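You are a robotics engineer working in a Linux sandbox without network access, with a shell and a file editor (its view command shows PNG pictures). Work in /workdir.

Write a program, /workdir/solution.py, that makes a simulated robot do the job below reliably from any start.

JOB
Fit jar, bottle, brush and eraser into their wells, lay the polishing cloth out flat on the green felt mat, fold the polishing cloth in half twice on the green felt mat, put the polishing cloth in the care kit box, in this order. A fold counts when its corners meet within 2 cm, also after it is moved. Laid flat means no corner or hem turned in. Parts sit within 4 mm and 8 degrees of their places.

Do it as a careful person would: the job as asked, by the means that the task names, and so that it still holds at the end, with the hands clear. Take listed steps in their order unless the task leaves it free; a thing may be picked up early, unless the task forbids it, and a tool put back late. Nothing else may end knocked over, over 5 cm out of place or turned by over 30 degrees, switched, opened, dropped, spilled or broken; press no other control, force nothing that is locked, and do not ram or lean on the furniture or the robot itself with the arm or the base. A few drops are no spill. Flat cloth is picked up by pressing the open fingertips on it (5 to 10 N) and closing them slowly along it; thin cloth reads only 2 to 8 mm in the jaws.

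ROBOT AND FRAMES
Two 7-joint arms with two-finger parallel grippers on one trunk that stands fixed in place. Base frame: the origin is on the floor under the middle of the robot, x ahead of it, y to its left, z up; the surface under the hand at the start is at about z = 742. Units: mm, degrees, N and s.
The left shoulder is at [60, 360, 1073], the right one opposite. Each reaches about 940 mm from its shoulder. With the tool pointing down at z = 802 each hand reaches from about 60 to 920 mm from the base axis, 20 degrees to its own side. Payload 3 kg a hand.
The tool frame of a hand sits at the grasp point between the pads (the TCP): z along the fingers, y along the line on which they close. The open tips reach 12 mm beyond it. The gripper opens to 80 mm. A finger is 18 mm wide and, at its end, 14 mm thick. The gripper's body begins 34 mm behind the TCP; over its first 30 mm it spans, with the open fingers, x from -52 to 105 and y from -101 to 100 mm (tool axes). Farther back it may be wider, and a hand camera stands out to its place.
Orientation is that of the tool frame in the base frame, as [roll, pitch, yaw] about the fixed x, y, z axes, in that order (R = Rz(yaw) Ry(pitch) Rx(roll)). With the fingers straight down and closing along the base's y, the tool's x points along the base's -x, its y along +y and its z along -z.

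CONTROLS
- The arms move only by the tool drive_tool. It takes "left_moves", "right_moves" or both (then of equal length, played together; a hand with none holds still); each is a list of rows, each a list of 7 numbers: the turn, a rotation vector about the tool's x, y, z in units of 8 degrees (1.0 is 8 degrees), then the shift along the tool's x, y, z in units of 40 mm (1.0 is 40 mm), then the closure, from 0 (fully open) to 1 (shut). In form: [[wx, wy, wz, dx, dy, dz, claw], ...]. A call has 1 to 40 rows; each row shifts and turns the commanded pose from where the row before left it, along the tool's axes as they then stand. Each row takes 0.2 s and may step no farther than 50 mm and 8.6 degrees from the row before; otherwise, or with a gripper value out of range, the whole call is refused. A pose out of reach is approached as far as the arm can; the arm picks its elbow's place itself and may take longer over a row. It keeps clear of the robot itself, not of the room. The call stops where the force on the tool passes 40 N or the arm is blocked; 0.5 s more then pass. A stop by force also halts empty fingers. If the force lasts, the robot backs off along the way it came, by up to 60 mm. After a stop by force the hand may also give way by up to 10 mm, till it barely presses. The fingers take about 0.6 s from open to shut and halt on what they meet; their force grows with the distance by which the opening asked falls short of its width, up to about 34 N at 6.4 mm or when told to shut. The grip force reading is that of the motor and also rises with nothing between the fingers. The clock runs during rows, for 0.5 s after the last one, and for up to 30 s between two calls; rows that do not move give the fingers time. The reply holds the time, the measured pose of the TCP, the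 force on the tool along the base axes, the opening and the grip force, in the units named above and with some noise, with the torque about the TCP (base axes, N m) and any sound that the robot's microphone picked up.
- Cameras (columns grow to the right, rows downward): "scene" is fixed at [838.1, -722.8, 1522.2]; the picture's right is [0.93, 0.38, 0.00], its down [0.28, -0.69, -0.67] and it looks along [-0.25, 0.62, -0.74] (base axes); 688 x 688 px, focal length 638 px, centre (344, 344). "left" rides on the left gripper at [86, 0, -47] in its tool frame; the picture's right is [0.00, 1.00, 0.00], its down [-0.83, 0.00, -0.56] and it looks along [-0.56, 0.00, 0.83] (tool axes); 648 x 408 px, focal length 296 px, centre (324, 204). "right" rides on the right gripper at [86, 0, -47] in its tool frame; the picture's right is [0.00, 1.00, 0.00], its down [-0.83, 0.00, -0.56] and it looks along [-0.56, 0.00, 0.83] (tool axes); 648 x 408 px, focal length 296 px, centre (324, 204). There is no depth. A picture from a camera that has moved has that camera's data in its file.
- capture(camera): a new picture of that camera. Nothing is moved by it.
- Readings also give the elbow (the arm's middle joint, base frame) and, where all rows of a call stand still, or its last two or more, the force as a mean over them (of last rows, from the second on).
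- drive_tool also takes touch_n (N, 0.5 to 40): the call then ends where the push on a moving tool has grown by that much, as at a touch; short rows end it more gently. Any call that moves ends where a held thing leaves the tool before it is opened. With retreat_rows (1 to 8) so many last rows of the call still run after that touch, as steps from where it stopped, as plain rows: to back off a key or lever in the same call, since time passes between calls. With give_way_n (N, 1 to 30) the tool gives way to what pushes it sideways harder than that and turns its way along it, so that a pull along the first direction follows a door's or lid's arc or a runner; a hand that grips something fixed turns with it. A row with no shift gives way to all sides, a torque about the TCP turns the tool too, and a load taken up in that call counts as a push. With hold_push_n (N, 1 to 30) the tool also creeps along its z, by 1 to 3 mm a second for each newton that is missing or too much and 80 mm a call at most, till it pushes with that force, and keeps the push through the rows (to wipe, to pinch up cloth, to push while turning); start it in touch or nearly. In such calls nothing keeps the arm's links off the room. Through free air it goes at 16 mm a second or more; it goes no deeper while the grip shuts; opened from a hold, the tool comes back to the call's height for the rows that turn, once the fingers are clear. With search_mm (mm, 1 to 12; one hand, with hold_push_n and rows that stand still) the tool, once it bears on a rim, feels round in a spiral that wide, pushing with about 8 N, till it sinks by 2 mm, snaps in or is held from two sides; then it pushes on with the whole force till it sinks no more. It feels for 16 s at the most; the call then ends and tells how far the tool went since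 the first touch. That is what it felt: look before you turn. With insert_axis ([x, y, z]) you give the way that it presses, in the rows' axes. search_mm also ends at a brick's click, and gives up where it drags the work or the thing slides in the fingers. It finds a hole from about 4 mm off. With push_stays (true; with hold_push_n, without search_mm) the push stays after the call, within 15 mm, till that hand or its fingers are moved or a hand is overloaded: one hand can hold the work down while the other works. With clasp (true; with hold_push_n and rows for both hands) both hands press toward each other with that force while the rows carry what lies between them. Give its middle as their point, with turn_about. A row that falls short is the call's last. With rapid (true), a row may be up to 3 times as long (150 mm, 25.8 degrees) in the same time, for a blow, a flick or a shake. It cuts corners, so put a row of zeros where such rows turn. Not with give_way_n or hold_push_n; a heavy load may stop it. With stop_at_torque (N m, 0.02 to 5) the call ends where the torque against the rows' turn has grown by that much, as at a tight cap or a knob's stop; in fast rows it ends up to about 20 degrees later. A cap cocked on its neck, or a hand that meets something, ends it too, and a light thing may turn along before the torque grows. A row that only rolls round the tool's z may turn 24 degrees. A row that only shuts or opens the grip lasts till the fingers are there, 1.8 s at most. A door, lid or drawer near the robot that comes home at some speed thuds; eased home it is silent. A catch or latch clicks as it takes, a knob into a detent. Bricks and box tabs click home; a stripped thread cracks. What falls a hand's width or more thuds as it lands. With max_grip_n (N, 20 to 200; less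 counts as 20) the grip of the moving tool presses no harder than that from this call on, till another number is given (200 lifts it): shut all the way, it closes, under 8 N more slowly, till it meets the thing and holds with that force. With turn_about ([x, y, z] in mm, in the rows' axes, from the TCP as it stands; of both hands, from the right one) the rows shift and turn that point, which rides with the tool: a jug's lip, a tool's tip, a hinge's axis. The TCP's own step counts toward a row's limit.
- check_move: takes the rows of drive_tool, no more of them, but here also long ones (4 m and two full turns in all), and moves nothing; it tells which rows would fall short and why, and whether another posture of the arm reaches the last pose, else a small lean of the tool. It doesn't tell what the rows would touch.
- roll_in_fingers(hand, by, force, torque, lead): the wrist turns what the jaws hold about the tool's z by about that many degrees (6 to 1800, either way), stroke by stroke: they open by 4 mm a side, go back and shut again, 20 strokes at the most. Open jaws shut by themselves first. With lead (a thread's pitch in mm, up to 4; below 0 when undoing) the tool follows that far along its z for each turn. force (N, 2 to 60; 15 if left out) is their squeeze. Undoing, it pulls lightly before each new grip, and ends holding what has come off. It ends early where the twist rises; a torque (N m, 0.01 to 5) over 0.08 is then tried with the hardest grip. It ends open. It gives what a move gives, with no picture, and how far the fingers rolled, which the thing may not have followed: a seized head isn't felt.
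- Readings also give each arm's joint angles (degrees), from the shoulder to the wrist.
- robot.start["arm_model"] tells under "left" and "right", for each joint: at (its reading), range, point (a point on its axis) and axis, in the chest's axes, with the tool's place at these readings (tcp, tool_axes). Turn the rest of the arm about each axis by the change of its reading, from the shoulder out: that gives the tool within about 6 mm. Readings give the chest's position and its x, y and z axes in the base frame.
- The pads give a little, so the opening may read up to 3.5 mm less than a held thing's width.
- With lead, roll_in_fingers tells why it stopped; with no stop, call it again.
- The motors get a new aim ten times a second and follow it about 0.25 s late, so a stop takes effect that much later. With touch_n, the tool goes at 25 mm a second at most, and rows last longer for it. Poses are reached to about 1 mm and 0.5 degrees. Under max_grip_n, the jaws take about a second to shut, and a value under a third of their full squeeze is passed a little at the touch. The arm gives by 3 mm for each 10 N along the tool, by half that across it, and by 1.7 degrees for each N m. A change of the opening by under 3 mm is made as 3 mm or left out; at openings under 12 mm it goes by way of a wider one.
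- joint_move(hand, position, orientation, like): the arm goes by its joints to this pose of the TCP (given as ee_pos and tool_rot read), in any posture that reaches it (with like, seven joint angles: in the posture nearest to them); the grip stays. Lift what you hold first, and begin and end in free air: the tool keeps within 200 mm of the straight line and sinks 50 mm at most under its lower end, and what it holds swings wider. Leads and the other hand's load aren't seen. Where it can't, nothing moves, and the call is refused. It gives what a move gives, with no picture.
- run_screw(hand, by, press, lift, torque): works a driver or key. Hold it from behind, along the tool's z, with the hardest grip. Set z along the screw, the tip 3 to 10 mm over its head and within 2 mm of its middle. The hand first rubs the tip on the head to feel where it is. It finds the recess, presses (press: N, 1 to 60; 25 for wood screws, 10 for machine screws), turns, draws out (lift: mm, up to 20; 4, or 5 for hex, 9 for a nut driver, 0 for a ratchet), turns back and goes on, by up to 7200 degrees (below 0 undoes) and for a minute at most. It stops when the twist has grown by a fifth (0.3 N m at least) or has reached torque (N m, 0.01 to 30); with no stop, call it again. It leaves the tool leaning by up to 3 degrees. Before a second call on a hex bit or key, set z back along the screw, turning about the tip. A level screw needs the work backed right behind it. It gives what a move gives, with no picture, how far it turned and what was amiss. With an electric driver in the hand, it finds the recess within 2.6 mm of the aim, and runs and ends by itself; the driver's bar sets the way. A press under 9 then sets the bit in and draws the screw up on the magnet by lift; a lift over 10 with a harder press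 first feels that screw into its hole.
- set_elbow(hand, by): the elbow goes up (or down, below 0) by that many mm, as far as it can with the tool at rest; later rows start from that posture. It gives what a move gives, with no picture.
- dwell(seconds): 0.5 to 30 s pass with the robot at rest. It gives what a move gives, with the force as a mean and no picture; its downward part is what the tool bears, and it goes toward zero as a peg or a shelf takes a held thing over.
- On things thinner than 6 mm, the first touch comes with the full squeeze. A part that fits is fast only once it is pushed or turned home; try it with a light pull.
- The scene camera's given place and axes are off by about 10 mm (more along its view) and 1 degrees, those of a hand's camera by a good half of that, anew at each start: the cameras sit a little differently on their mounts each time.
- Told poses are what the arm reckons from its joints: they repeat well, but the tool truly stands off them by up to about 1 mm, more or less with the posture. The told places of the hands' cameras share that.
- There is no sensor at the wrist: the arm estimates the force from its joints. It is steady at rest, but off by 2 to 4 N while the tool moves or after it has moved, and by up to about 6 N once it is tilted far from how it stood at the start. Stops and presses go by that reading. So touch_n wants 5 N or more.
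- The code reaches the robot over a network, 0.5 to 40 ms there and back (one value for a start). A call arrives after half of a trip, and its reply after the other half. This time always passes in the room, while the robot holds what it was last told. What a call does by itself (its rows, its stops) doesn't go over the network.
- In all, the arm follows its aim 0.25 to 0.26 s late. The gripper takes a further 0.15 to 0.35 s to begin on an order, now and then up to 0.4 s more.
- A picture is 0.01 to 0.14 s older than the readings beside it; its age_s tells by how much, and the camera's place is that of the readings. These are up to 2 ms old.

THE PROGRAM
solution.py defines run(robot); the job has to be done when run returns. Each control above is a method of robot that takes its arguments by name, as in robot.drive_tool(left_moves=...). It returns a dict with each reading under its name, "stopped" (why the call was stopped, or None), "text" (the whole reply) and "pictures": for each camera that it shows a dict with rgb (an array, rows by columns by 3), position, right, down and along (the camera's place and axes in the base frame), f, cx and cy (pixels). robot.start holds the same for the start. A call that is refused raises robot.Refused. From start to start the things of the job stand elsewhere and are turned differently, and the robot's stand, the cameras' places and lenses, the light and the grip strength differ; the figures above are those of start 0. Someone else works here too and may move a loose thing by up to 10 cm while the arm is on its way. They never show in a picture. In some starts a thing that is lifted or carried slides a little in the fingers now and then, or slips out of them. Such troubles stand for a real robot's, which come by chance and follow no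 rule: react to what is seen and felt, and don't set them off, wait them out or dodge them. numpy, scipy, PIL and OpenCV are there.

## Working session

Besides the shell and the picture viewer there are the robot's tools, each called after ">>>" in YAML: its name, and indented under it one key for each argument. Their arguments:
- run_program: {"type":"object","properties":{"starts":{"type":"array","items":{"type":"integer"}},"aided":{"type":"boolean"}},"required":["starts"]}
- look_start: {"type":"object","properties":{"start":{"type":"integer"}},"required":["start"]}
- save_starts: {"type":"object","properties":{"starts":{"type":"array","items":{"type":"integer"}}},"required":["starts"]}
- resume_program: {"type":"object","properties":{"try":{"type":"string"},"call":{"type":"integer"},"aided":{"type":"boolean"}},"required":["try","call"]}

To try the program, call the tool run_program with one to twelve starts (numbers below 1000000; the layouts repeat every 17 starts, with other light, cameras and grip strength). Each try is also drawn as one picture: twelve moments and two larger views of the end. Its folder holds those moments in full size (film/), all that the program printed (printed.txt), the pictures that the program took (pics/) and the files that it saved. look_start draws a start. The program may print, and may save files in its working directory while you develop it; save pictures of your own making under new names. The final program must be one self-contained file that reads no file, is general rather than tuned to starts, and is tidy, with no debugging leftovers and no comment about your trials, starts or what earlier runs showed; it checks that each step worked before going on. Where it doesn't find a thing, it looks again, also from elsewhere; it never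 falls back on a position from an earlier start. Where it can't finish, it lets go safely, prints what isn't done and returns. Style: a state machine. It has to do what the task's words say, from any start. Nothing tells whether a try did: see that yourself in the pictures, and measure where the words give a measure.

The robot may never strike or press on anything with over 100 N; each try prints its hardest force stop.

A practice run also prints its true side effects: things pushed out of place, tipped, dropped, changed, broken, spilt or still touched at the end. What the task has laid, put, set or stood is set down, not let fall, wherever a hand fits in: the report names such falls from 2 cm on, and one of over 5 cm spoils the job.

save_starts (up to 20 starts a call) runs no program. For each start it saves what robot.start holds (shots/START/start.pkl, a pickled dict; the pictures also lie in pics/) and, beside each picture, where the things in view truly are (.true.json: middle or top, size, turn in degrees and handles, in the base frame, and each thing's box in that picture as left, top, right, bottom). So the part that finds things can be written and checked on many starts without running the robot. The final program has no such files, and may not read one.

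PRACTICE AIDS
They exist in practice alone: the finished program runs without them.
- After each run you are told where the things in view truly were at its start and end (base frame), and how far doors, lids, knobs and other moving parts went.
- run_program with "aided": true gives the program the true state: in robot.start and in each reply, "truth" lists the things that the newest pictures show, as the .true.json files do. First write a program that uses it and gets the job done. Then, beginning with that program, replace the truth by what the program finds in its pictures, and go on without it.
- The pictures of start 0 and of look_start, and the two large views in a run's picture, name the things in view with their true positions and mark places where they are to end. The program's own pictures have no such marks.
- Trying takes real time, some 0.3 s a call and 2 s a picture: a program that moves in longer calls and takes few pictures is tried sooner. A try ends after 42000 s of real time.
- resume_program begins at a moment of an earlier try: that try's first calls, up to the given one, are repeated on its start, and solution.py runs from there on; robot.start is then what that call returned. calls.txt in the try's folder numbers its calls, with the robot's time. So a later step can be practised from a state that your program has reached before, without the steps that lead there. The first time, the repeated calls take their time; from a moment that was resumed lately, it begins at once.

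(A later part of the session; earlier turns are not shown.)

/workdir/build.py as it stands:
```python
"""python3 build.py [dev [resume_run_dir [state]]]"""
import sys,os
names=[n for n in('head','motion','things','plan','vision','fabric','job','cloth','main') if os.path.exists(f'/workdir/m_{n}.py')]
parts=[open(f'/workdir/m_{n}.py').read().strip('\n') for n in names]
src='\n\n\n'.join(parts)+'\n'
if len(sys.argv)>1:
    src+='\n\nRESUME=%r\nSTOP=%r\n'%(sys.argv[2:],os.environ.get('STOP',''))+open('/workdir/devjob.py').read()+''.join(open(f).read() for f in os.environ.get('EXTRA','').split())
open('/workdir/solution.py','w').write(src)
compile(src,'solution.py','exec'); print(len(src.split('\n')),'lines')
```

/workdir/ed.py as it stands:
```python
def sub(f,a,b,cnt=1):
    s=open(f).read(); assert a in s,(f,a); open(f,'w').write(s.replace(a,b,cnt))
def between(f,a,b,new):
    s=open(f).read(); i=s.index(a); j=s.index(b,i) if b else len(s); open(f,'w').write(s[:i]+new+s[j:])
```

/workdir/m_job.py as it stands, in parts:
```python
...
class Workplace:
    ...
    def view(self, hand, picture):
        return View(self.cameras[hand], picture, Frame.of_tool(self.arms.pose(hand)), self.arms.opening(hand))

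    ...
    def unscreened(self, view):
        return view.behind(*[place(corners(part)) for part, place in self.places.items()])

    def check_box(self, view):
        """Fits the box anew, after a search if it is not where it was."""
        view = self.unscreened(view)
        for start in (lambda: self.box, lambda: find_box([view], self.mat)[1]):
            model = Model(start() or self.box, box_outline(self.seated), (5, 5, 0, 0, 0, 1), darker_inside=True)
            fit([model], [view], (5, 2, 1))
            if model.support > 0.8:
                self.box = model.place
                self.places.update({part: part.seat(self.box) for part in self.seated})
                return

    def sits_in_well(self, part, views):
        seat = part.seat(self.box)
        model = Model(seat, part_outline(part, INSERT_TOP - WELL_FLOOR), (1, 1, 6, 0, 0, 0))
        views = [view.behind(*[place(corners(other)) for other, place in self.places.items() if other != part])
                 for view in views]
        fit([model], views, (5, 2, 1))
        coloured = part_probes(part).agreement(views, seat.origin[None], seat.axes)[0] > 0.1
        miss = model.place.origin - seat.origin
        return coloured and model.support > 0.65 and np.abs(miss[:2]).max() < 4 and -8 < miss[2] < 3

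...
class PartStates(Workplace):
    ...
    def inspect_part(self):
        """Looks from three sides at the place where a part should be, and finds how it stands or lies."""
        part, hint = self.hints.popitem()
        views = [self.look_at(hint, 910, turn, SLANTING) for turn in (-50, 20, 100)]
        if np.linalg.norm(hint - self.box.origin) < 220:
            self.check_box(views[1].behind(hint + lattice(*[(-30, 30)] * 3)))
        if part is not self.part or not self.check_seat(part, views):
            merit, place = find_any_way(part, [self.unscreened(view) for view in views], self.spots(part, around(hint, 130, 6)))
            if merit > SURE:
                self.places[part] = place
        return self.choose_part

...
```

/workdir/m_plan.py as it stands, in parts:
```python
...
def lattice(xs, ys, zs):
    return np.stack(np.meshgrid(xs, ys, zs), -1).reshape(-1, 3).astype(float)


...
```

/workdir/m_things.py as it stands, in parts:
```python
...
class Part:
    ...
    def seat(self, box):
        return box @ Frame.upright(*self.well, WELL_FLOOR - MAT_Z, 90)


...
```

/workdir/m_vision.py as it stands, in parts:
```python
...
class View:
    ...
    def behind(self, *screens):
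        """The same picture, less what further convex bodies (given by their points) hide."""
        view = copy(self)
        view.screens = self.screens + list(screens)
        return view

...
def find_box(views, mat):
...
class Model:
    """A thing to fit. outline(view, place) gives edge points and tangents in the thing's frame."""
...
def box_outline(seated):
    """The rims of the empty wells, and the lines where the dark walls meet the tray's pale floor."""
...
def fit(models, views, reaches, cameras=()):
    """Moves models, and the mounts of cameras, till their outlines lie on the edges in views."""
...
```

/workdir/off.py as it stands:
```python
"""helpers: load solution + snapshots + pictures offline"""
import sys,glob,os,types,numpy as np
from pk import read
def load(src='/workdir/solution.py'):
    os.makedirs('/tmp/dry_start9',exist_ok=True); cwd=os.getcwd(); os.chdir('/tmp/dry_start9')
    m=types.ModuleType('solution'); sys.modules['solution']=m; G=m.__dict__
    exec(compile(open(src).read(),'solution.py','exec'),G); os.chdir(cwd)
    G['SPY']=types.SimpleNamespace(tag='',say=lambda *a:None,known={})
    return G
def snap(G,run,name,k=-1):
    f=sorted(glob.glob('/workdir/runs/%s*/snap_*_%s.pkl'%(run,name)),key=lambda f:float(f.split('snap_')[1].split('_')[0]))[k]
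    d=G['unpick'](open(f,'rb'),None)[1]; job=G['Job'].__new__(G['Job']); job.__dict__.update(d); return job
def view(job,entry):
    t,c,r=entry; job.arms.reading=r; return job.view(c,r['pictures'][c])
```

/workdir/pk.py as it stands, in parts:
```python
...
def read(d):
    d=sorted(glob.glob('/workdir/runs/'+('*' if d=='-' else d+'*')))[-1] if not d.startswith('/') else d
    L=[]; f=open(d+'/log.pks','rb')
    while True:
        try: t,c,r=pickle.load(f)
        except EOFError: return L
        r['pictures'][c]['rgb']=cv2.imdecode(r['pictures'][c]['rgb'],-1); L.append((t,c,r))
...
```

```bash
cd /workdir && cat ed.py | head -20; grep -l "free_corner" runs/*/trace.txt | tr '\n' ' '; echo; cat sm1.py | head -40; cat sil.py; cat pk2.py; cat st.py; cat fs.py
```

```text
def sub(f,a,b,cnt=1):
    s=open(f).read(); assert a in s,(f,a); open(f,'w').write(s.replace(a,b,cnt))
def between(f,a,b,new):
    s=open(f).read(); i=s.index(a); j=s.index(b,i) if b else len(s); open(f,'w').write(s[:i]+new+s[j:])
runs/081_start127/trace.txt runs/094_start178/trace.txt runs/095_start185/trace.txt runs/095_start193/trace.txt runs/097_start220/trace.txt runs/098_start127/trace.txt 
import sys,glob,re,numpy as np
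rows=[]
for d in sorted(sum([glob.glob('/workdir/runs/'+r+'*') for r in sys.argv[1:]],[])):
    try: L=open(d+'/trace.txt').read().split('\n')
    except: continue
    n=int(d.split('start')[-1]); st='';cur=None;S=[];press=[];pv=None
    for l in L:
        if l.startswith('=='):
            if st=='study_cloth' and cur is not None: S.append(cur)
            st=l.split()[1]
            if st in('fold_once','centre_cloth','free_corner'): break
        m=re.match(r'\s+truth polishing cloth (\[\[.*\]\])(.*)',l)
        if m: cur=np.array(eval(m[1]))
        g=re.search(r'\| (.) (\[.*?\]) (\[.*?\]) F(\[.*?\])',l)
        if st=='smooth_cloth' and g and len(S)==1 and eval(g[2])[2]<761: press.append((g[1],eval(g[2]),eval(g[3]),eval(g[4])))
    if len(S)<3 or len(press)<3: continue
    D=lambda C,i,j:np.linalg.norm(C[i]-C[j])
    u=(S[0][2]-S[0][1])[:2]; u=u/np.linalg.norm(u); p=np.array(press[-2][1][:2])-S[0][1][:2]; q=press[-1]
    v=[l[l.find('VARIANT')+11:] for l in open(d+'/printed.txt').read().split('\n') if 'VARIANT' in l and 'aside' in l]
    rows.append((n%17,'%s L%2d %s press u%.0f v%.0f yaw %.0f pitch %.0f F%.0f way %.0f,%.0f | c1c2 %.0f c0c1 %.0f z%d | then %.0f %.0f %.0f %.0f shear %.0f %s %s'%(d[-12:].replace('start',''),n%17,q[0],p@u,np.cross([*u,0],[*p,0])[2],press[-2][2][2],q[2][1],q[3][2],*(np.subtract(q[1],press[-2][1])[:2]),D(S[1],1,2),D(S[1],0,1),S[1][1,2],D(S[2],0,1),D(S[2],1,2),D(S[2],2,3),D(S[2],3,0),D(S[2],0,2)-D(S[2],1,3),'TUCK' if min(D(S[2],0,1),D(S[2],1,2))<290 else '',*(v or ['']))))
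for _,r in sorted(rows): print(r)
from off import *
G=load(); globals().update({k:v for k,v in G.items() if k[:2]!='__' and k not in('view','snap','read')})
for d in sorted(sum([glob.glob('runs/'+r+'*') for r in sys.argv[1:]],[])):
    run=d[5:]; L=read(run)
    try: job=snap(G,run,'check_packet')
    except IndexError: continue
    for e in L:
        if e[0] in('jog_packet','check_packet'):
            v=view(job,e); c=Silhouette([job.unscreened(v)],job.mat.origin,TRAY_FLOOR+6)
            R=job.tray.inverse()(np.insert(c.rim,2,0,axis=1))[:,:2]
            t=[t for t in e[2].get('truth',[]) if t['name']=='polishing cloth']; C=np.array(t[0]['own_corners']) if t else np.zeros((1,3))
            print(run[-3:],e[0][:5],'share %.3f yaw %5.1f ext %.0f %.0f  x %.0f..%.0f y %.0f..%.0f corner gap %.0f'%(c.share,c.yaw,c.extent(c.yaw),c.extent(c.yaw+90),R[:,0].min(),R[:,0].max(),R[:,1].min(),R[:,1].max(),np.linalg.norm(R-(-100,99),axis=1).min()),'M %.0f'%max(np.linalg.norm(a-b) for a in C for b in C))
# corners relative to c0 at every look from the pat on, in the packet's own frame (u: along fold-2 flip, v: toward the open edge)
import sys,glob,re,numpy as np
for d in sorted(sum([glob.glob('/workdir/runs/'+r+'*') for r in sys.argv[1:]],[])):
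    st='';on=False;out=[]
    for l in open(d+'/trace.txt'):
        if l.startswith('=='):
            st=l.split()[1]
            if st=='fold_twice': out=[]
            on=on or st=='place_packet'
        m=re.match(r'\s+truth polishing cloth (\[\[.*\]\])(.*)',l)
        if m and (on or st=='fold_twice'):
            C=np.array(eval(m[1])); M=max(np.linalg.norm(a-b) for a in C for b in C); D=(C[1:]-C[0])[:,:2]
            if st.startswith(('check','knock','jog')): D=D@np.array([[0,-1],[1,0]])
            t='%s %s M%d'%(st[:2],' '.join('%d,%d'%tuple(p) for p in D),M)
            if st=='fold_twice': out=[t]
            elif not out or out[-1][3:]!=t[3:]: out.append(t)
    print(d[-3:],' | '.join(out))
# python3 st.py RUN...: states run in each try, compact
import sys,glob,re
from itertools import groupby
AB={'smooth_cloth':'sm','centre_cloth':'ce','fold_once':'F1','fold_twice':'F2','free_corner':'CORNER','hang_out':'HANG','place_strip':'ps','place_packet':'pp','take_packet':'tp','stow_packet':'st','check_packet':'ck','check_parts':'cp','inspect_part':'insp','search_part':'SEARCH','stand_part':'stand','take_part':'t','insert_part':'i','square_packet':'sq'}
for r in sys.argv[1:]:
  for d in sorted(glob.glob('/workdir/runs/'+r+'*'),key=lambda d:int(d.split('start')[-1])):
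    try: S=[l.split()[1] for l in open(d+'/trace.txt') if l.startswith('==')]
    except: continue
    S=[AB.get(s,s) for s in S if s not in('choose_part','let_go','carry_part','study_cloth','survey')]
    P=open(d+'/printed.txt').read(); m=re.search(r'Stopped: (.*)',P); n=re.search(r'Not done: (.*)',P)
    k=next((i for i,s in enumerate(S) if s in('sm','ce','F1')),len(S))
    print(d.split('/')[-1].replace('start',''),'t%d i%d'%(S[:k].count('t'),S[:k].count('i')),' '.join(s+(str(c) if c>1 else '') for s,c in((s,len(list(g))) for s,g in groupby(S[k:]))),'|',m[1][:50] if m else '', n[1][:30] if n and not m else '')
# python3 fs.py RUN: corners relative to c0 at each stage of fold 2 and after
import sys,glob,re,numpy as np
skip=sys.argv[2].split(',') if len(sys.argv)>2 else []
for d in sorted(glob.glob('/workdir/runs/'+sys.argv[1]+'*'),key=lambda d:int(d.split('start')[-1])):
    print(d.split('start')[-1],*[l[l.find('VARIANT')+11:] for l in open(d+'/printed.txt').read().split('\n') if 'VARIANT' in l]); st=''; on=False; cur=None; last=None
    def out(tag,extra=''):
        C=cur; M=max(np.linalg.norm(a-b) for a in C for b in C)
        if tag not in skip: print('   %-7s c0 %d,%d |'%(tag,*C[0][:2]),' '.join('%d,%d,%d'%(*(p-C[0])[:2],p[2]-742) for p in C[1:]),'M%d'%M if M<200 else '',extra)
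    for l in open(d+'/trace.txt'):
        if l.startswith('=='):
            if on and st in('take_packet','check_packet'): out(st[:5])
            st=l.split()[1]
            if st=='fold_twice': on=True; out('strip')
        m=re.match(r'\s+truth polishing cloth (\[\[.*\]\])(.*)',l)
        if m: cur=np.array(eval(m[1]))
        if on and l.startswith('   @ '): out(l.split()[1],l[l.find(' o '):].strip().split('] ')[0] if 'lift' in l else '')
        if on and l.startswith('#') and re.search('out of reach|passed its|blocked',l): print('      !',st,l[l.rfind('(row'):][:70] if 'reach' in l else l[20:130])
```

```bash
cd /workdir && cat > e1.py <<'E'
from ed import *
between('m_job.py','    def check_box(self, view):','    def sits_in_well','''    def check_box(self, *views):
        """Fits the box anew, after a search if it is not where it was."""
        views = [self.unscreened(view) for view in views]
        for start in (lambda: self.box, lambda: find_box(views, self.mat)[1]):
            model = Model(start() or self.box, box_outline(self.seated), (5, 5, 0, 0, 0, 1), darker_inside=True)
            fit([model], views, (8, 5, 2, 1) if len(views) > 1 else (5, 2, 1))
            if model.support > 0.8:
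                self.box = model.place
                self.places.update({part: part.seat(self.box) for part in self.seated})
                return

''')
sub('m_job.py','self.check_box(views[1].behind(hint + lattice(*[(-30, 30)] * 3)))','self.check_box(*[view.behind(hint + lattice(*[(-30, 30)] * 3)) for view in views])')
E
python3 e1.py; python3 build.py dev; cat > t18.py <<'E'
from off import *
G=load(); L=read('102')
for idx in ((0,1,2),(34,35,36),(42,43,44)):
    job=snap(G,'102','choose_part',-1)
    views=[view(job,L[i]) for i in idx]
    part=G['ERASER']; hint=job.places.pop(part)(part.middle)
    vs=[job.unscreened(v.behind(hint+G['lattice'](*[(-30,30)]*3))) for v in views]
    for reach in ((5,2,1),(8,5,2,1)):
        model=G['Model'](job.box,G['box_outline'](job.seated),(5,5,0,0,0,1),darker_inside=True)
        G['fit']([model],vs,reach); print(reach,model.support,model.place.origin,model.place.yaw)
    job.check_box(*vs); print(job.box.origin,job.sits_in_well(part,views))
E
python3 t18.py; python3 st.py 097 098 094_start178 095_start185 095_start193; grep -n "cloth share\|^== free_c\|^== smooth" runs/098_start127/trace.txt runs/097_start220/trace.txt | cut -c1-260 | head -40
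```

```text
1902 lines
(5, 2, 1) 0.8382352941176471 [ 654.5 -319.   742. ] -0.22685886839043068
(8, 5, 2, 1) 0.8382352941176471 [ 654.5 -319.   742. ] -0.22674464616834772
[ 654.5 -319.   742. ] False
(5, 2, 1) 0.8529411764705882 [ 653.7 -318.9  742. ] -0.4525269401822891
(8, 5, 2, 1) 0.8529411764705882 [ 653.7 -318.9  742. ] -0.4582491501303549
[ 653.7 -318.9  742. ] True
(5, 2, 1) 0.8088235294117647 [ 654.3 -318.9  742. ] -0.4481420696728283
(8, 5, 2, 1) 0.8088235294117647 [ 654.4 -318.9  742. ] -0.4666677657587064
[ 654.4 -318.9  742. ] True
097_209 t4 i8 sm2 ce F1 ps2 F2 square_test pp take_side ck |  
097_210 t4 i4 sm2 ce F1 ps2 F2 ps F2 ps sm7 ce F1 ps2 F2 ps F2 square_test pp tp st ck |  
097_211 t4 i5 sm2 ce F1 ps2 F2 ps2 F2 ps2 F2 square_test pp take_side ck |  
097_212 t4 i4 sm2 ce F1 ps2 F2 square_test pp tp st ck |  
097_213 t4 i4 sm2 ce F1 ps2 F2 ps F2 ps F2 ps2 F2 ps2 F2 square_test pp take_side ck |  
097_214 t4 i5 sm2 ce F1 ps2 F2 ps F2 ps2 F2 ps sm10 | study_cloth does not succeed. 
097_215 t5 i5 sm2 ce F1 ps2 F2 ps2 F2 ps sm10 | study_cloth does not succeed. 
097_216 t4 i5 sm2 ce F1 ps2 F2 ps2 F2 ps2 F2 ps2 F2 square_test pp tp st ck |  
097_217 t5 i4 sm2 ce F1 ps2 F2 square_test pp take_side ck |  
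097_218 t6 i5 sm2 ce F1 ps2 F2 ps F2 ps2 F2 ps F2 ps F2 ps2 F2 ps sm10 | study_cloth does not succeed. 
097_219 t4 i4 sm2 ce F1 ps2 F2 ps F2 ps2 F2 square_test pp take_side ck |  
097_220 t5 i4 sm2 CORNER sm ce F1 ps2 F2 square_test pp tp st ck |  
098_109 t4 i4 sm2 ce F1 ps2 F2 ps sm10 | study_cloth does not succeed. 
098_111 t5 i4 sm2 ce F1 ps2 F2 ps F2 ps sm10 | study_cloth does not succeed. 
098_112 t4 i4 sm2 ce F1 ps2 F2 ps sm10 | study_cloth does not succeed. 
098_117 t4 i4 sm2 ce F1 ps2 F2 ps2 F2 ps F2 |  put it in the box.
098_119 t5 i4 sm2 ce F1 ps2 F2 ps sm10 | study_cloth does not succeed. 
098_124 t5 i4 sm2 ce F1 ps2 F2 ps3 F2 ps sm10 | study_cloth does not succeed. 
098_125 t5 i5 sm2 ce F1 ps2 F2 ps2 F2 ps2 F2 |  put it in the box.
098_127 t4 i4 sm3 CORNER sm2 CORNER sm2 CORNER sm3 CORNER | study_cloth does not succeed. 
098_212 t4 i4 sm2 ce F1 ps2 F2 ps2 F2 ps sm10 | study_cloth does not succeed. 
098_213 t5 i4 sm2 ce F1 ps2 F2 ps sm10 | study_cloth does not succeed. 
098_216 t4 i4 sm2 ce F1 ps2 F2 ps F2 ps sm10 | study_cloth does not succeed. 
098_220 t5 i4 sm2 ce F1 ps2 F2 ps F2 ps2 F2 |  put it in the box.
094_178 t5 i4 sm2 CORNER2 sm2 CORNER sm7 | study_cloth does not succeed. 
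095_185 t4 i8 sm2 ce F1 ps sm6 CORNER sm CORNER sm ce | study_cloth does not succeed. 
095_193 t4 i4 sm2 ce F1 ps sm4 CORNER sm ce CORNER sm CORNER sm | study_cloth does not succeed. 
runs/098_start127/trace.txt:231:   > cloth share 0.398 yaw 13.7 [782. 339.] [[662, 398], [633, 243], [946, 321], [954, 413]] [158, 323, 92, 292, 294, 363] TRUE ([133, 287, 113, 282, 256, 356], (0.39, 774.0))
runs/098_start127/trace.txt:233:== smooth_cloth  (after call 105)
runs/098_start127/trace.txt:254:   > cloth share 0.644 yaw -12.9 [756.   6.] [[633, 131], [590, -13], [877, -111], [920, 70]] [150, 303, 186, 293, 344, 340] TRUE ([95, 259, 183, 293, 306, 304], (0.64, 771.0))
runs/098_start127/trace.txt:256:== smooth_cloth  (after call 118)
runs/098_start127/trace.txt:282:   > cloth share 0.981 yaw 1.0 [737. 263.] [[589, 409], [608, 113], [876, 112], [880, 418]] [297, 268, 306, 291, 413, 409] TRUE ([287, 254, 306, 291, 413, 391], (0.95, 758.0))
runs/098_start127/trace.txt:284:== smooth_cloth  (after call 134)
runs/098_start127/trace.txt:308:   > cloth share 1.007 yaw -4.3 [736. 193.] [[603, 358], [604, 56], [869, 32], [896, 334]] [302, 266, 303, 294, 421, 403] TRUE ([260, 267, 303, 292, 419, 371], (0.99, 753.0))
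runs/098_start127/trace.txt:310:== free_corner  (after call 148)
runs/098_start127/trace.txt:345:   > cloth share 0.854 yaw -4.1 [706. 171.] [[553, 316], [636, 17], [807, -5], [851, 299]] [310, 172, 307, 298, 409, 355] TRUE ([254, 188, 308, 297, 409, 309], (0.85, 776.0))
runs/098_start127/trace.txt:347:== smooth_cloth  (after call 172)
runs/098_start127/trace.txt:377:   > cloth share 0.942 yaw -12.5 [717. 113.] [[594, 289], [592, 6], [813, -76], [884, 226]] [283, 236, 310, 297, 426, 366] TRUE ([269, 220, 310, 298, 427, 338], (0.94, 778.0))
runs/098_start127/trace.txt:379:== smooth_cloth  (after call 192)
runs/098_start127/trace.txt:405:   > cloth share 1.014 yaw -0.3 [734. 264.] [[587, 419], [594, 125], [876, 108], [885, 415]] [294, 283, 307, 298, 425, 411] TRUE ([281, 270, 309, 296, 424, 392], (0.99, 755.0))
runs/098_start127/trace.txt:407:== free_corner  (after call 208)
runs/098_start127/trace.txt:440:   > cloth share 0.828 yaw -0.7 [716. 245.] [[550, 368], [629, 109], [826, 74], [847, 383]] [271, 200, 310, 297, 403, 350] TRUE ([248, 187, 310, 298, 403, 310], (0.81, 778.0))
runs/098_start127/trace.txt:442:== smooth_cloth  (after call 232)
runs/098_start127/trace.txt:466:   > cloth share 0.828 yaw 33.0 [648.  37.] [[446, 50], [648, -138], [828, -22], [685, 224]] [276, 214, 285, 296, 389, 364] TRUE ([243, 205, 286, 297, 390, 326], (0.82, 775.0))
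runs/098_start127/trace.txt:468:== smooth_cloth  (after call 246)
runs/098_start127/trace.txt:492:   > cloth share 0.994 yaw 4.2 [643. 249.] [[480, 386], [526, 92], [792, 103], [778, 412]] [298, 266, 309, 299, 421, 407] TRUE ([280, 259, 310, 301, 423, 388], (0.99, 755.0))
runs/098_start127/trace.txt:494:== free_corner  (after call 260)
runs/098_start127/trace.txt:525:   > cloth share 0.791 yaw -0.4 [624. 217.] [[452, 328], [531, 89], [728, 45], [750, 354]] [252, 202, 310, 299, 395, 344] TRUE ([233, 192, 310, 300, 396, 310], (0.77, 776.0))
runs/098_start127/trace.txt:527:== smooth_cloth  (after call 284)
runs/098_start127/trace.txt:557:   > cloth share 0.860 yaw 6.6 [683.  55.] [[502, 160], [580, -52], [823, -99], [798, 210]] [226, 248, 310, 300, 412, 341] TRUE ([239, 215, 312, 303, 417, 316], (0.86, 777.0))
runs/098_start127/trace.txt:559:== smooth_cloth  (after call 304)
runs/098_start127/trace.txt:580:   > cloth share 0.975 yaw -3.8 [683. 251.] [[534, 404], [559, 104], [808, 84], [837, 392]] [301, 250, 309, 303, 421, 400] TRUE ([283, 241, 308, 303, 421, 378], (0.96, 761.0))
runs/098_start127/trace.txt:582:== smooth_cloth  (after call 317)
runs/098_start127/trace.txt:606:   > cloth share 1.016 yaw -5.4 [700. 116.] [[562, 284], [564, -17], [833, -52], [859, 256]] [301, 271, 309, 298, 432, 402] TRUE ([264, 270, 309, 298, 432, 371], (1.0, 751.0))
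runs/098_start127/trace.txt:608:== free_corner  (after call 331)
runs/097_start220/trace.txt:263:   > cloth share 0.413 yaw 0.2 [740. 131.] [[635, 217], [572, 69], [895, 74], [920, 169]] [161, 323, 98, 289, 297, 362] TRUE ([133, 288, 114, 282, 256, 357], (0.39, 774.0))
runs/097_start220/trace.txt:265:== smooth_cloth  (after call 119)
runs/097_start220/trace.txt:284:   > cloth share 0.495 yaw -19.6 [ 686. -114.] [[572, -9], [520, -121], [813, -202], [851, -96]] [123, 304, 113, 292, 309, 332] TRUE ([67, 265, 106, 290, 271, 308], (0.48, 780.0))
runs/097_start220/trace.txt:286:== smooth_cloth  (after call 132)
runs/097_start220/trace.txt:312:   > cloth share 1.016 yaw -5.2 [689. 141.] [[549, 300], [537, 4], [820, -22], [849, 284]] [296, 284, 307, 300, 421, 419] TRUE ([277, 282, 306, 300, 420, 404], (1.0, 749.0))
runs/097_start220/trace.txt:314:== free_corner  (after call 148)
runs/097_start220/trace.txt:349:   > cloth share 0.907 yaw -5.9 [655. 117.] [[506, 262], [555, -18], [759, -59], [808, 247]] [284, 208, 310, 302, 409, 366] TRUE ([259, 225, 309, 300, 407, 358], (0.89, 775.0))
runs/097_start220/trace.txt:351:== smooth_cloth  (after call 172)
runs/097_start220/trace.txt:374:   > cloth share 1.003 yaw -8.1 [648. -17.] [[521, 154], [490, -134], [769, -188], [813, 112]] [290, 284, 303, 295, 422, 406] TRUE ([270, 283, 305, 294, 423, 390], (0.98, 756.0))
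runs/097_start220/trace.txt:400:   > cloth share 1.008 yaw -3.4 [662.  -1.] [[516, 151], [495, -128], [796, -162], [818, 145]] [280, 303, 308, 302, 420, 423] TRUE ([280, 303, 309, 301, 420, 423], (0.99, 758.0))
runs/097_start220/trace.txt:430:   > cloth share 0.524 yaw -4.3 [589.   3.] [[520, 163], [496, -143], [653, -154], [669, 156]] [307, 157, 310, 149, 344, 345] TRUE ([301, 7, 306, 4, 304, 303], (0.52, 762.0))
runs/097_start220/trace.txt:447:   > cloth share 0.534 yaw -2.9 [668.   1.] [[515, 80], [509, -70], [821, -88], [825, 70]] [150, 313, 158, 310, 349, 346] TRUE ([297, 7, 302, 4, 300, 299], (0.52, 762.0))
```

```bash
cd /workdir && python3 - <<'E'
from ed import *
sub('m_job.py',"fit([model], views, (8, 5, 2, 1) if len(views) > 1 else (5, 2, 1))","fit([model], views, (5, 2, 1))")
E
grep -l "def hang_out" old_cloth*.txt x*.py; grep -l "== hang_out" runs/*/trace.txt | tr '\n' ' '; f=$(grep -l "def hang_out" old_cloth*.txt | tail -1); awk '/def hang_out/{p=1} p&&/^    def /&&!/hang_out/{exit} p' $f; python3 sm1.py 09 10 | cut -c1-190
```

```text
old_cloth8.txt
runs/099_start221/trace.txt runs/099_start223/trace.txt runs/099_start225/trace.txt runs/099_start227/trace.txt runs/099_start229/trace.txt     def hang_out(self):
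        """Lifts the top layer by one edge till all the cloth hangs free, and lays it down trailing."""
        cloth = self.cloth
        direction = AHEAD if cloth.folded(1) else BACK
        edge, facing = cloth.edge(cloth.yaw + direction)
        taken, laid = edge - 43 * heading(facing), np.minimum(self.home + (HALF - 43) * heading(direction), 770)
        poses, ends = (facing_hands([middle + 90 * heading(yaw + side) for side in (LEFT, RIGHT)], yaw)
                       for middle, yaw in ((taken, wrap(facing - direction)), (laid, 0)))
        if not self.bring_both(poses, PINCH_GAP):
            return self.study_cloth
        self.gather(poses, PINCH_N)
        self.shut_on_cloth(poses)
        if not self.holding_cloth(HANDS):
            self.unpinch(poses)
            return self.study_cloth
        self.carry_cloth(poses, heading(direction), ((0, 800, 0), (-50, 880, 0)), step=22, rest=0)
        self.carry_cloth(ends, heading(direction), HANG_UP, step=30, rest=3)
        self.carry_cloth(ends, heading(direction), HANG_DOWN, step=20, rest=0)
        self.unpinch(ends)
        cloth.centre = self.home
        return self.study_cloth

092_153 L 0 l press u133 v3 yaw 102 pitch -0 F5 way -50,-389 | c1c2 285 c0c1 201 z743 | then 299 301 307 293 shear -21  
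093_170 L 0 l press u136 v3 yaw 101 pitch -0 F9 way -50,-386 | c1c2 284 c0c1 116 z743 | then 298 300 306 294 shear -19  
095_187 L 0 l press u135 v1 yaw 102 pitch 0 F5 way -51,-386 | c1c2 286 c0c1 118 z743 | then 298 300 305 293 shear -21  
096_204 L 0 l press u135 v0 yaw 102 pitch -0 F6 way -49,-387 | c1c2 280 c0c1 238 z743 | then 298 302 307 295 shear -17  
098_119 L 0 l press u134 v3 yaw 102 pitch 0 F7 way -49,-387 | c1c2 283 c0c1 113 z743 | then 298 300 305 293 shear -20  
099_221 L 0 l press u134 v2 yaw 101 pitch 0 F6 way -49,-387 | c1c2 285 c0c1 199 z743 | then 300 302 306 293 shear -21  
100_238 L 0 l press u134 v3 yaw 102 pitch -0 F5 way -52,-386 | c1c2 283 c0c1 200 z743 | then 299 303 307 294 shear -18  
101_255 L 0 l press u134 v3 yaw 101 pitch -0 F6 way -53,-387 | c1c2 284 c0c1 111 z743 | then 297 300 304 294 shear -19  
092_154 L 1 l press u136 v5 yaw 87 pitch -0 F8 way -61,-349 | c1c2 287 c0c1 210 z743 | then 300 300 307 291 shear -23  
093_171 L 1 l press u137 v4 yaw 88 pitch -0 F7 way -62,-349 | c1c2 286 c0c1 208 z743 | then 298 300 307 292 shear -21  
095_188 L 1 l press u137 v5 yaw 87 pitch -0 F7 way -62,-349 | c1c2 286 c0c1 208 z743 | then 299 299 306 294 shear -21  
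096_205 L 1 l press u137 v4 yaw 87 pitch -0 F5 way -63,-349 | c1c2 285 c0c1 204 z743 | then 299 300 307 291 shear -23  
099_222 L 1 l press u135 v3 yaw 88 pitch 0 F6 way -60,-348 | c1c2 284 c0c1 203 z743 | then 299 300 307 294 shear -21  
100_239 L 1 l press u137 v4 yaw 87 pitch -0 F8 way -64,-348 | c1c2 286 c0c1 209 z743 | then 298 299 307 291 shear -23  
101_256 L 1 l press u135 v3 yaw 88 pitch 0 F6 way -64,-348 | c1c2 286 c0c1 203 z743 | then 299 301 307 294 shear -22  
092_155 L 2 l press u136 v4 yaw 96 pitch 10 F2 way -22,-396 | c1c2 286 c0c1 204 z743 | then 299 302 305 292 shear -19  
099_223 L 2 l press u136 v4 yaw 96 pitch 10 F8 way -20,-395 | c1c2 287 c0c1 206 z743 | then 299 301 306 292 shear -18  
100_240 L 2 l press u136 v4 yaw 95 pitch 10 F5 way -27,-395 | c1c2 286 c0c1 203 z743 | then 299 300 307 293 shear -19  
092_156 L 3 l press u136 v0 yaw 96 pitch 0 F5 way -51,-323 | c1c2 284 c0c1 200 z743 | then 300 301 307 291 shear -22  
094_173 L 3 l press u134 v2 yaw 96 pitch 0 F5 way -55,-325 | c1c2 283 c0c1 198 z743 | then 299 300 306 291 shear -24  
096_207 L 3 l press u137 v0 yaw 97 pitch 0 F6 way -52,-322 | c1c2 282 c0c1 195 z743 | then 300 300 305 292 shear -21  
099_224 L 3 l press u135 v1 yaw 96 pitch -0 F10 way -52,-320 | c1c2 284 c0c1 200 z743 | then 300 300 307 291 shear -21  
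100_241 L 3 l press u135 v1 yaw 96 pitch 0 F5 way -56,-322 | c1c2 284 c0c1 198 z743 | then 300 301 306 291 shear -21  
095_191 L 4 l press u136 v4 yaw 98 pitch 10 F9 way -32,-368 | c1c2 287 c0c1 207 z743 | then 299 301 307 295 shear -17  
099_225 L 4 l press u136 v4 yaw 98 pitch 10 F9 way -34,-368 | c1c2 286 c0c1 203 z743 | then 298 301 307 299 shear -14  
100_242 L 4 l press u135 v4 yaw 98 pitch 10 F6 way -36,-369 | c1c2 286 c0c1 205 z743 | then 301 302 306 294 shear -18  
092_158 L 5 l press u134 v4 yaw 90 pitch -0 F7 way -30,-380 | c1c2 286 c0c1 204 z743 | then 300 301 306 294 shear -18  
094_175 L 5 l press u134 v3 yaw 90 pitch -0 F6 way -34,-379 | c1c2 285 c0c1 206 z743 | then 299 300 307 295 shear -19  
095_192 L 5 l press u133 v3 yaw 90 pitch -0 F5 way -32,-378 | c1c2 286 c0c1 205 z743 | then 300 300 307 293 shear -19  
097_209 L 5 l press u134 v6 yaw 90 pitch -0 F6 way -35,-381 | c1c2 286 c0c1 205 z743 | then 299 301 307 293 shear -19  
098_124 L 5 l press u132 v6 yaw 91 pitch -0 F9 way -31,-381 | c1c2 288 c0c1 207 z743 | then 299 301 307 293 shear -19  
099_226 L 5 l press u135 v4 yaw 90 pitch 0 F3 way -35,-380 | c1c2 284 c0c1 206 z743 | then 299 300 307 294 shear -19  
100_243 L 5 l press u132 v4 yaw 90 pitch -0 F5 way -36,-380 | c1c2 286 c0c1 204 z743 | then 299 302 307 294 shear -21  
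098_125 L 6 l press u133 v4 yaw 89 pitch 10 F7 way -22,-363 | c1c2 286 c0c1 204 z743 | then 301 303 305 291 shear -19  
100_244 L 6 l press u134 v4 yaw 89 pitch 10 F8 way -26,-362 | c1c2 277 c0c1 210 z743 | then 299 301 306 294 shear -14  
092_160 L 7 l press u137 v4 yaw 93 pitch 10 F7 way -62,-380 | c1c2 287 c0c1 209 z743 | then 299 301 307 291 shear -21  
094_177 L 7 l press u137 v4 yaw 92 pitch 10 F4 way -66,-380 | c1c2 284 c0c1 203 z743 | then 299 300 307 291 shear -21  
097_211 L 7 l press u134 v3 yaw 92 pitch 10 F5 way -63,-381 | c1c2 287 c0c1 207 z743 | then 300 301 306 292 shear -21  
099_228 L 7 l press u137 v4 yaw 92 pitch 10 F5 way -63,-379 | c1c2 285 c0c1 205 z743 | then 299 300 306 291 shear -21  
094_178 L 8 l press u137 v2 yaw 108 pitch 0 F4 way -70,-383 | c1c2 262 c0c1 85 z743 | then 279 277 306 293 shear 13 TUCK 
095_195 L 8 l press u138 v4 yaw 107 pitch 0 F9 way -66,-384 | c1c2 284 c0c1 202 z743 | then 300 301 307 295 shear -18  
097_212 L 8 l press u138 v4 yaw 107 pitch -1 F8 way -67,-383 | c1c2 283 c0c1 200 z743 | then 299 301 306 294 shear -19  
098_127 L 8 l press u136 v2 yaw 107 pitch 0 F4 way -66,-384 | c1c2 259 c0c1 95 z743 | then 287 254 306 291 shear 22 TUCK 
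098_212 L 8 l press u137 v4 yaw 108 pitch -1 F8 way -64,-384 | c1c2 284 c0c1 200 z743 | then 300 301 306 294 shear -20  
099_229 L 8 l press u138 v2 yaw 108 pitch -0 F8 way -67,-383 | c1c2 282 c0c1 195 z743 | then 300 302 307 293 shear -19  
093_163 L10 l press u133 v3 yaw 94 pitch -0 F6 way -55,-349 | c1c2 280 c0c1 230 z743 | then 300 302 306 294 shear -19  
094_180 L10 l press u133 v4 yaw 94 pitch -0 F8 way -60,-349 | c1c2 285 c0c1 201 z743 | then 297 302 307 301 shear -13  
096_197 L10 l press u134 v4 yaw 94 pitch 0 F7 way -56,-349 | c1c2 285 c0c1 200 z743 | then 299 299 306 295 shear -20  
097_214 L10 l press u135 v2 yaw 94 pitch 0 F2 way -58,-349 | c1c2 275 c0c1 146 z743 | then 300 301 306 295 shear -16  
098_112 L10 l press u134 v4 yaw 94 pitch -0 F9 way -57,-350 | c1c2 283 c0c1 198 z743 | then 299 301 307 295 shear -21  
101_248 L10 l press u134 v6 yaw 94 pitch -1 F10 way -59,-350 | c1c2 284 c0c1 203 z743 | then 299 301 306 294 shear -19  
093_164 L11 l press u137 v3 yaw 100 pitch -0 F5 way -46,-368 | c1c2 285 c0c1 200 z743 | then 300 302 306 293 shear -20  
094_181 L11 l press u136 v2 yaw 100 pitch -0 F8 way -51,-367 | c1c2 286 c0c1 199 z743 | then 300 302 307 292 shear -22  
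096_198 L11 l press u137 v3 yaw 99 pitch -0 F9 way -48,-369 | c1c2 284 c0c1 202 z743 | then 299 300 307 292 shear -21  
097_215 L11 l press u137 v2 yaw 99 pitch -0 F9 way -47,-368 | c1c2 286 c0c1 203 z743 | then 299 302 306 292 shear -19  
099_232 L11 l press u137 v1 yaw 100 pitch 0 F5 way -45,-371 | c1c2 286 c0c1 199 z743 | then 300 302 306 292 shear -19  
101_249 L11 l press u137 v2 yaw 99 pitch -0 F9 way -51,-369 | c1c2 286 c0c1 203 z743 | then 300 302 306 292 shear -21  
093_165 L12 l press u138 v3 yaw 86 pitch 10 F4 way -43,-372 | c1c2 285 c0c1 204 z743 | then 299 302 306 293 shear -19  
094_182 L12 l press u136 v5 yaw 86 pitch 10 F8 way -45,-372 | c1c2 285 c0c1 202 z743 | then 300 299 306 293 shear -19  
096_199 L12 l press u137 v4 yaw 86 pitch 10 F6 way -46,-370 | c1c2 285 c0c1 204 z743 | then 299 299 306 294 shear -19  
097_216 L12 l press u134 v3 yaw 86 pitch 10 F4 way -44,-371 | c1c2 284 c0c1 203 z743 | then 298 303 305 295 shear -16  
098_216 L12 l press u136 v4 yaw 86 pitch 10 F4 way -43,-372 | c1c2 285 c0c1 205 z743 | then 299 300 307 294 shear -19  
094_183 L13 l press u137 v-0 yaw 110 pitch 10 F6 way -36,-369 | c1c2 283 c0c1 198 z743 | then 300 303 306 292 shear -20  
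096_200 L13 l press u139 v2 yaw 110 pitch 10 F6 way -32,-371 | c1c2 283 c0c1 198 z743 | then 299 302 306 292 shear -19  
097_217 L13 l press u137 v1 yaw 110 pitch 10 F6 way -31,-370 | c1c2 283 c0c1 197 z743 | then 300 302 306 292 shear -19  
101_251 L13 l press u138 v1 yaw 110 pitch 10 F10 way -35,-373 | c1c2 286 c0c1 199 z743 | then 299 303 305 293 shear -19  
092_150 L14 r press u134 v3 yaw -85 pitch 0 F9 way -22,-346 | c1c2 285 c0c1 201 z743 | then 296 305 309 302 shear -8  
094_184 L14 r press u136 v2 yaw -85 pitch 0 F8 way -27,-346 | c1c2 285 c0c1 202 z743 | then 299 301 306 293 shear -20  
096_201 L14 r press u135 v3 yaw -85 pitch 0 F7 way -22,-347 | c1c2 286 c0c1 203 z743 | then 300 303 306 292 shear -21  
097_218 L14 r press u136 v4 yaw -85 pitch 0 F6 way -23,-348 | c1c2 286 c0c1 203 z743 | then 301 302 307 291 shear -21  
100_235 L14 r press u135 v4 yaw -85 pitch 0 F5 way -25,-348 | c1c2 287 c0c1 203 z743 | then 300 301 306 291 shear -21  
101_252 L14 r press u137 v2 yaw -85 pitch 0 F6 way -26,-346 | c1c2 284 c0c1 201 z743 | then 300 304 308 291 shear -21  
092_151 L15 l press u134 v5 yaw 91 pitch -0 F9 way -53,-324 | c1c2 288 c0c1 203 z743 | then 299 302 306 293 shear -20  
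093_168 L15 l press u136 v4 yaw 92 pitch -0 F5 way -54,-324 | c1c2 287 c0c1 207 z743 | then 298 301 306 294 shear -20  
095_185 L15 l press u136 v3 yaw 91 pitch 0 F6 way -53,-325 | c1c2 287 c0c1 203 z743 | then 300 300 306 293 shear -19  
096_202 L15 l press u135 v5 yaw 92 pitch -0 F9 way -52,-324 | c1c2 287 c0c1 202 z743 | then 299 301 307 295 shear -21  
097_219 L15 l press u135 v5 yaw 92 pitch -0 F9 way -53,-323 | c1c2 287 c0c1 202 z743 | then 299 300 306 294 shear -21  
098_117 L15 l press u136 v4 yaw 91 pitch -0 F4 way -54,-325 | c1c2 288 c0c1 204 z743 | then 299 301 308 294 shear -21  
100_236 L15 l press u135 v2 yaw 92 pitch -0 F7 way -57,-323 | c1c2 286 c0c1 201 z743 | then 300 300 307 295 shear -22  
101_253 L15 l press u135 v5 yaw 91 pitch -0 F8 way -56,-325 | c1c2 288 c0c1 204 z743 | then 298 301 307 294 shear -21  
093_169 L16 r press u137 v1 yaw -86 pitch 0 F7 way -70,-282 | c1c2 285 c0c1 201 z743 | then 300 302 307 292 shear -21  
095_186 L16 r press u139 v0 yaw -86 pitch 0 F7 way -73,-282 | c1c2 282 c0c1 198 z743 | then 300 303 308 294 shear -19  
098_220 L16 r press u138 v-0 yaw -86 pitch 0 F4 way -72,-282 | c1c2 284 c0c1 199 z743 | then 300 302 307 292 shear -22  
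100_237 L16 r press u136 v2 yaw -86 pitch 0 F7 way -73,-284 | c1c2 284 c0c1 201 z743 | then 300 303 308 294 shear -19  
101_254 L16 r press u140 v1 yaw -86 pitch 0 F8 way -77,-282 | c1c2 282 c0c1 201 z743 | then 300 304 306 291 shear -22  
```

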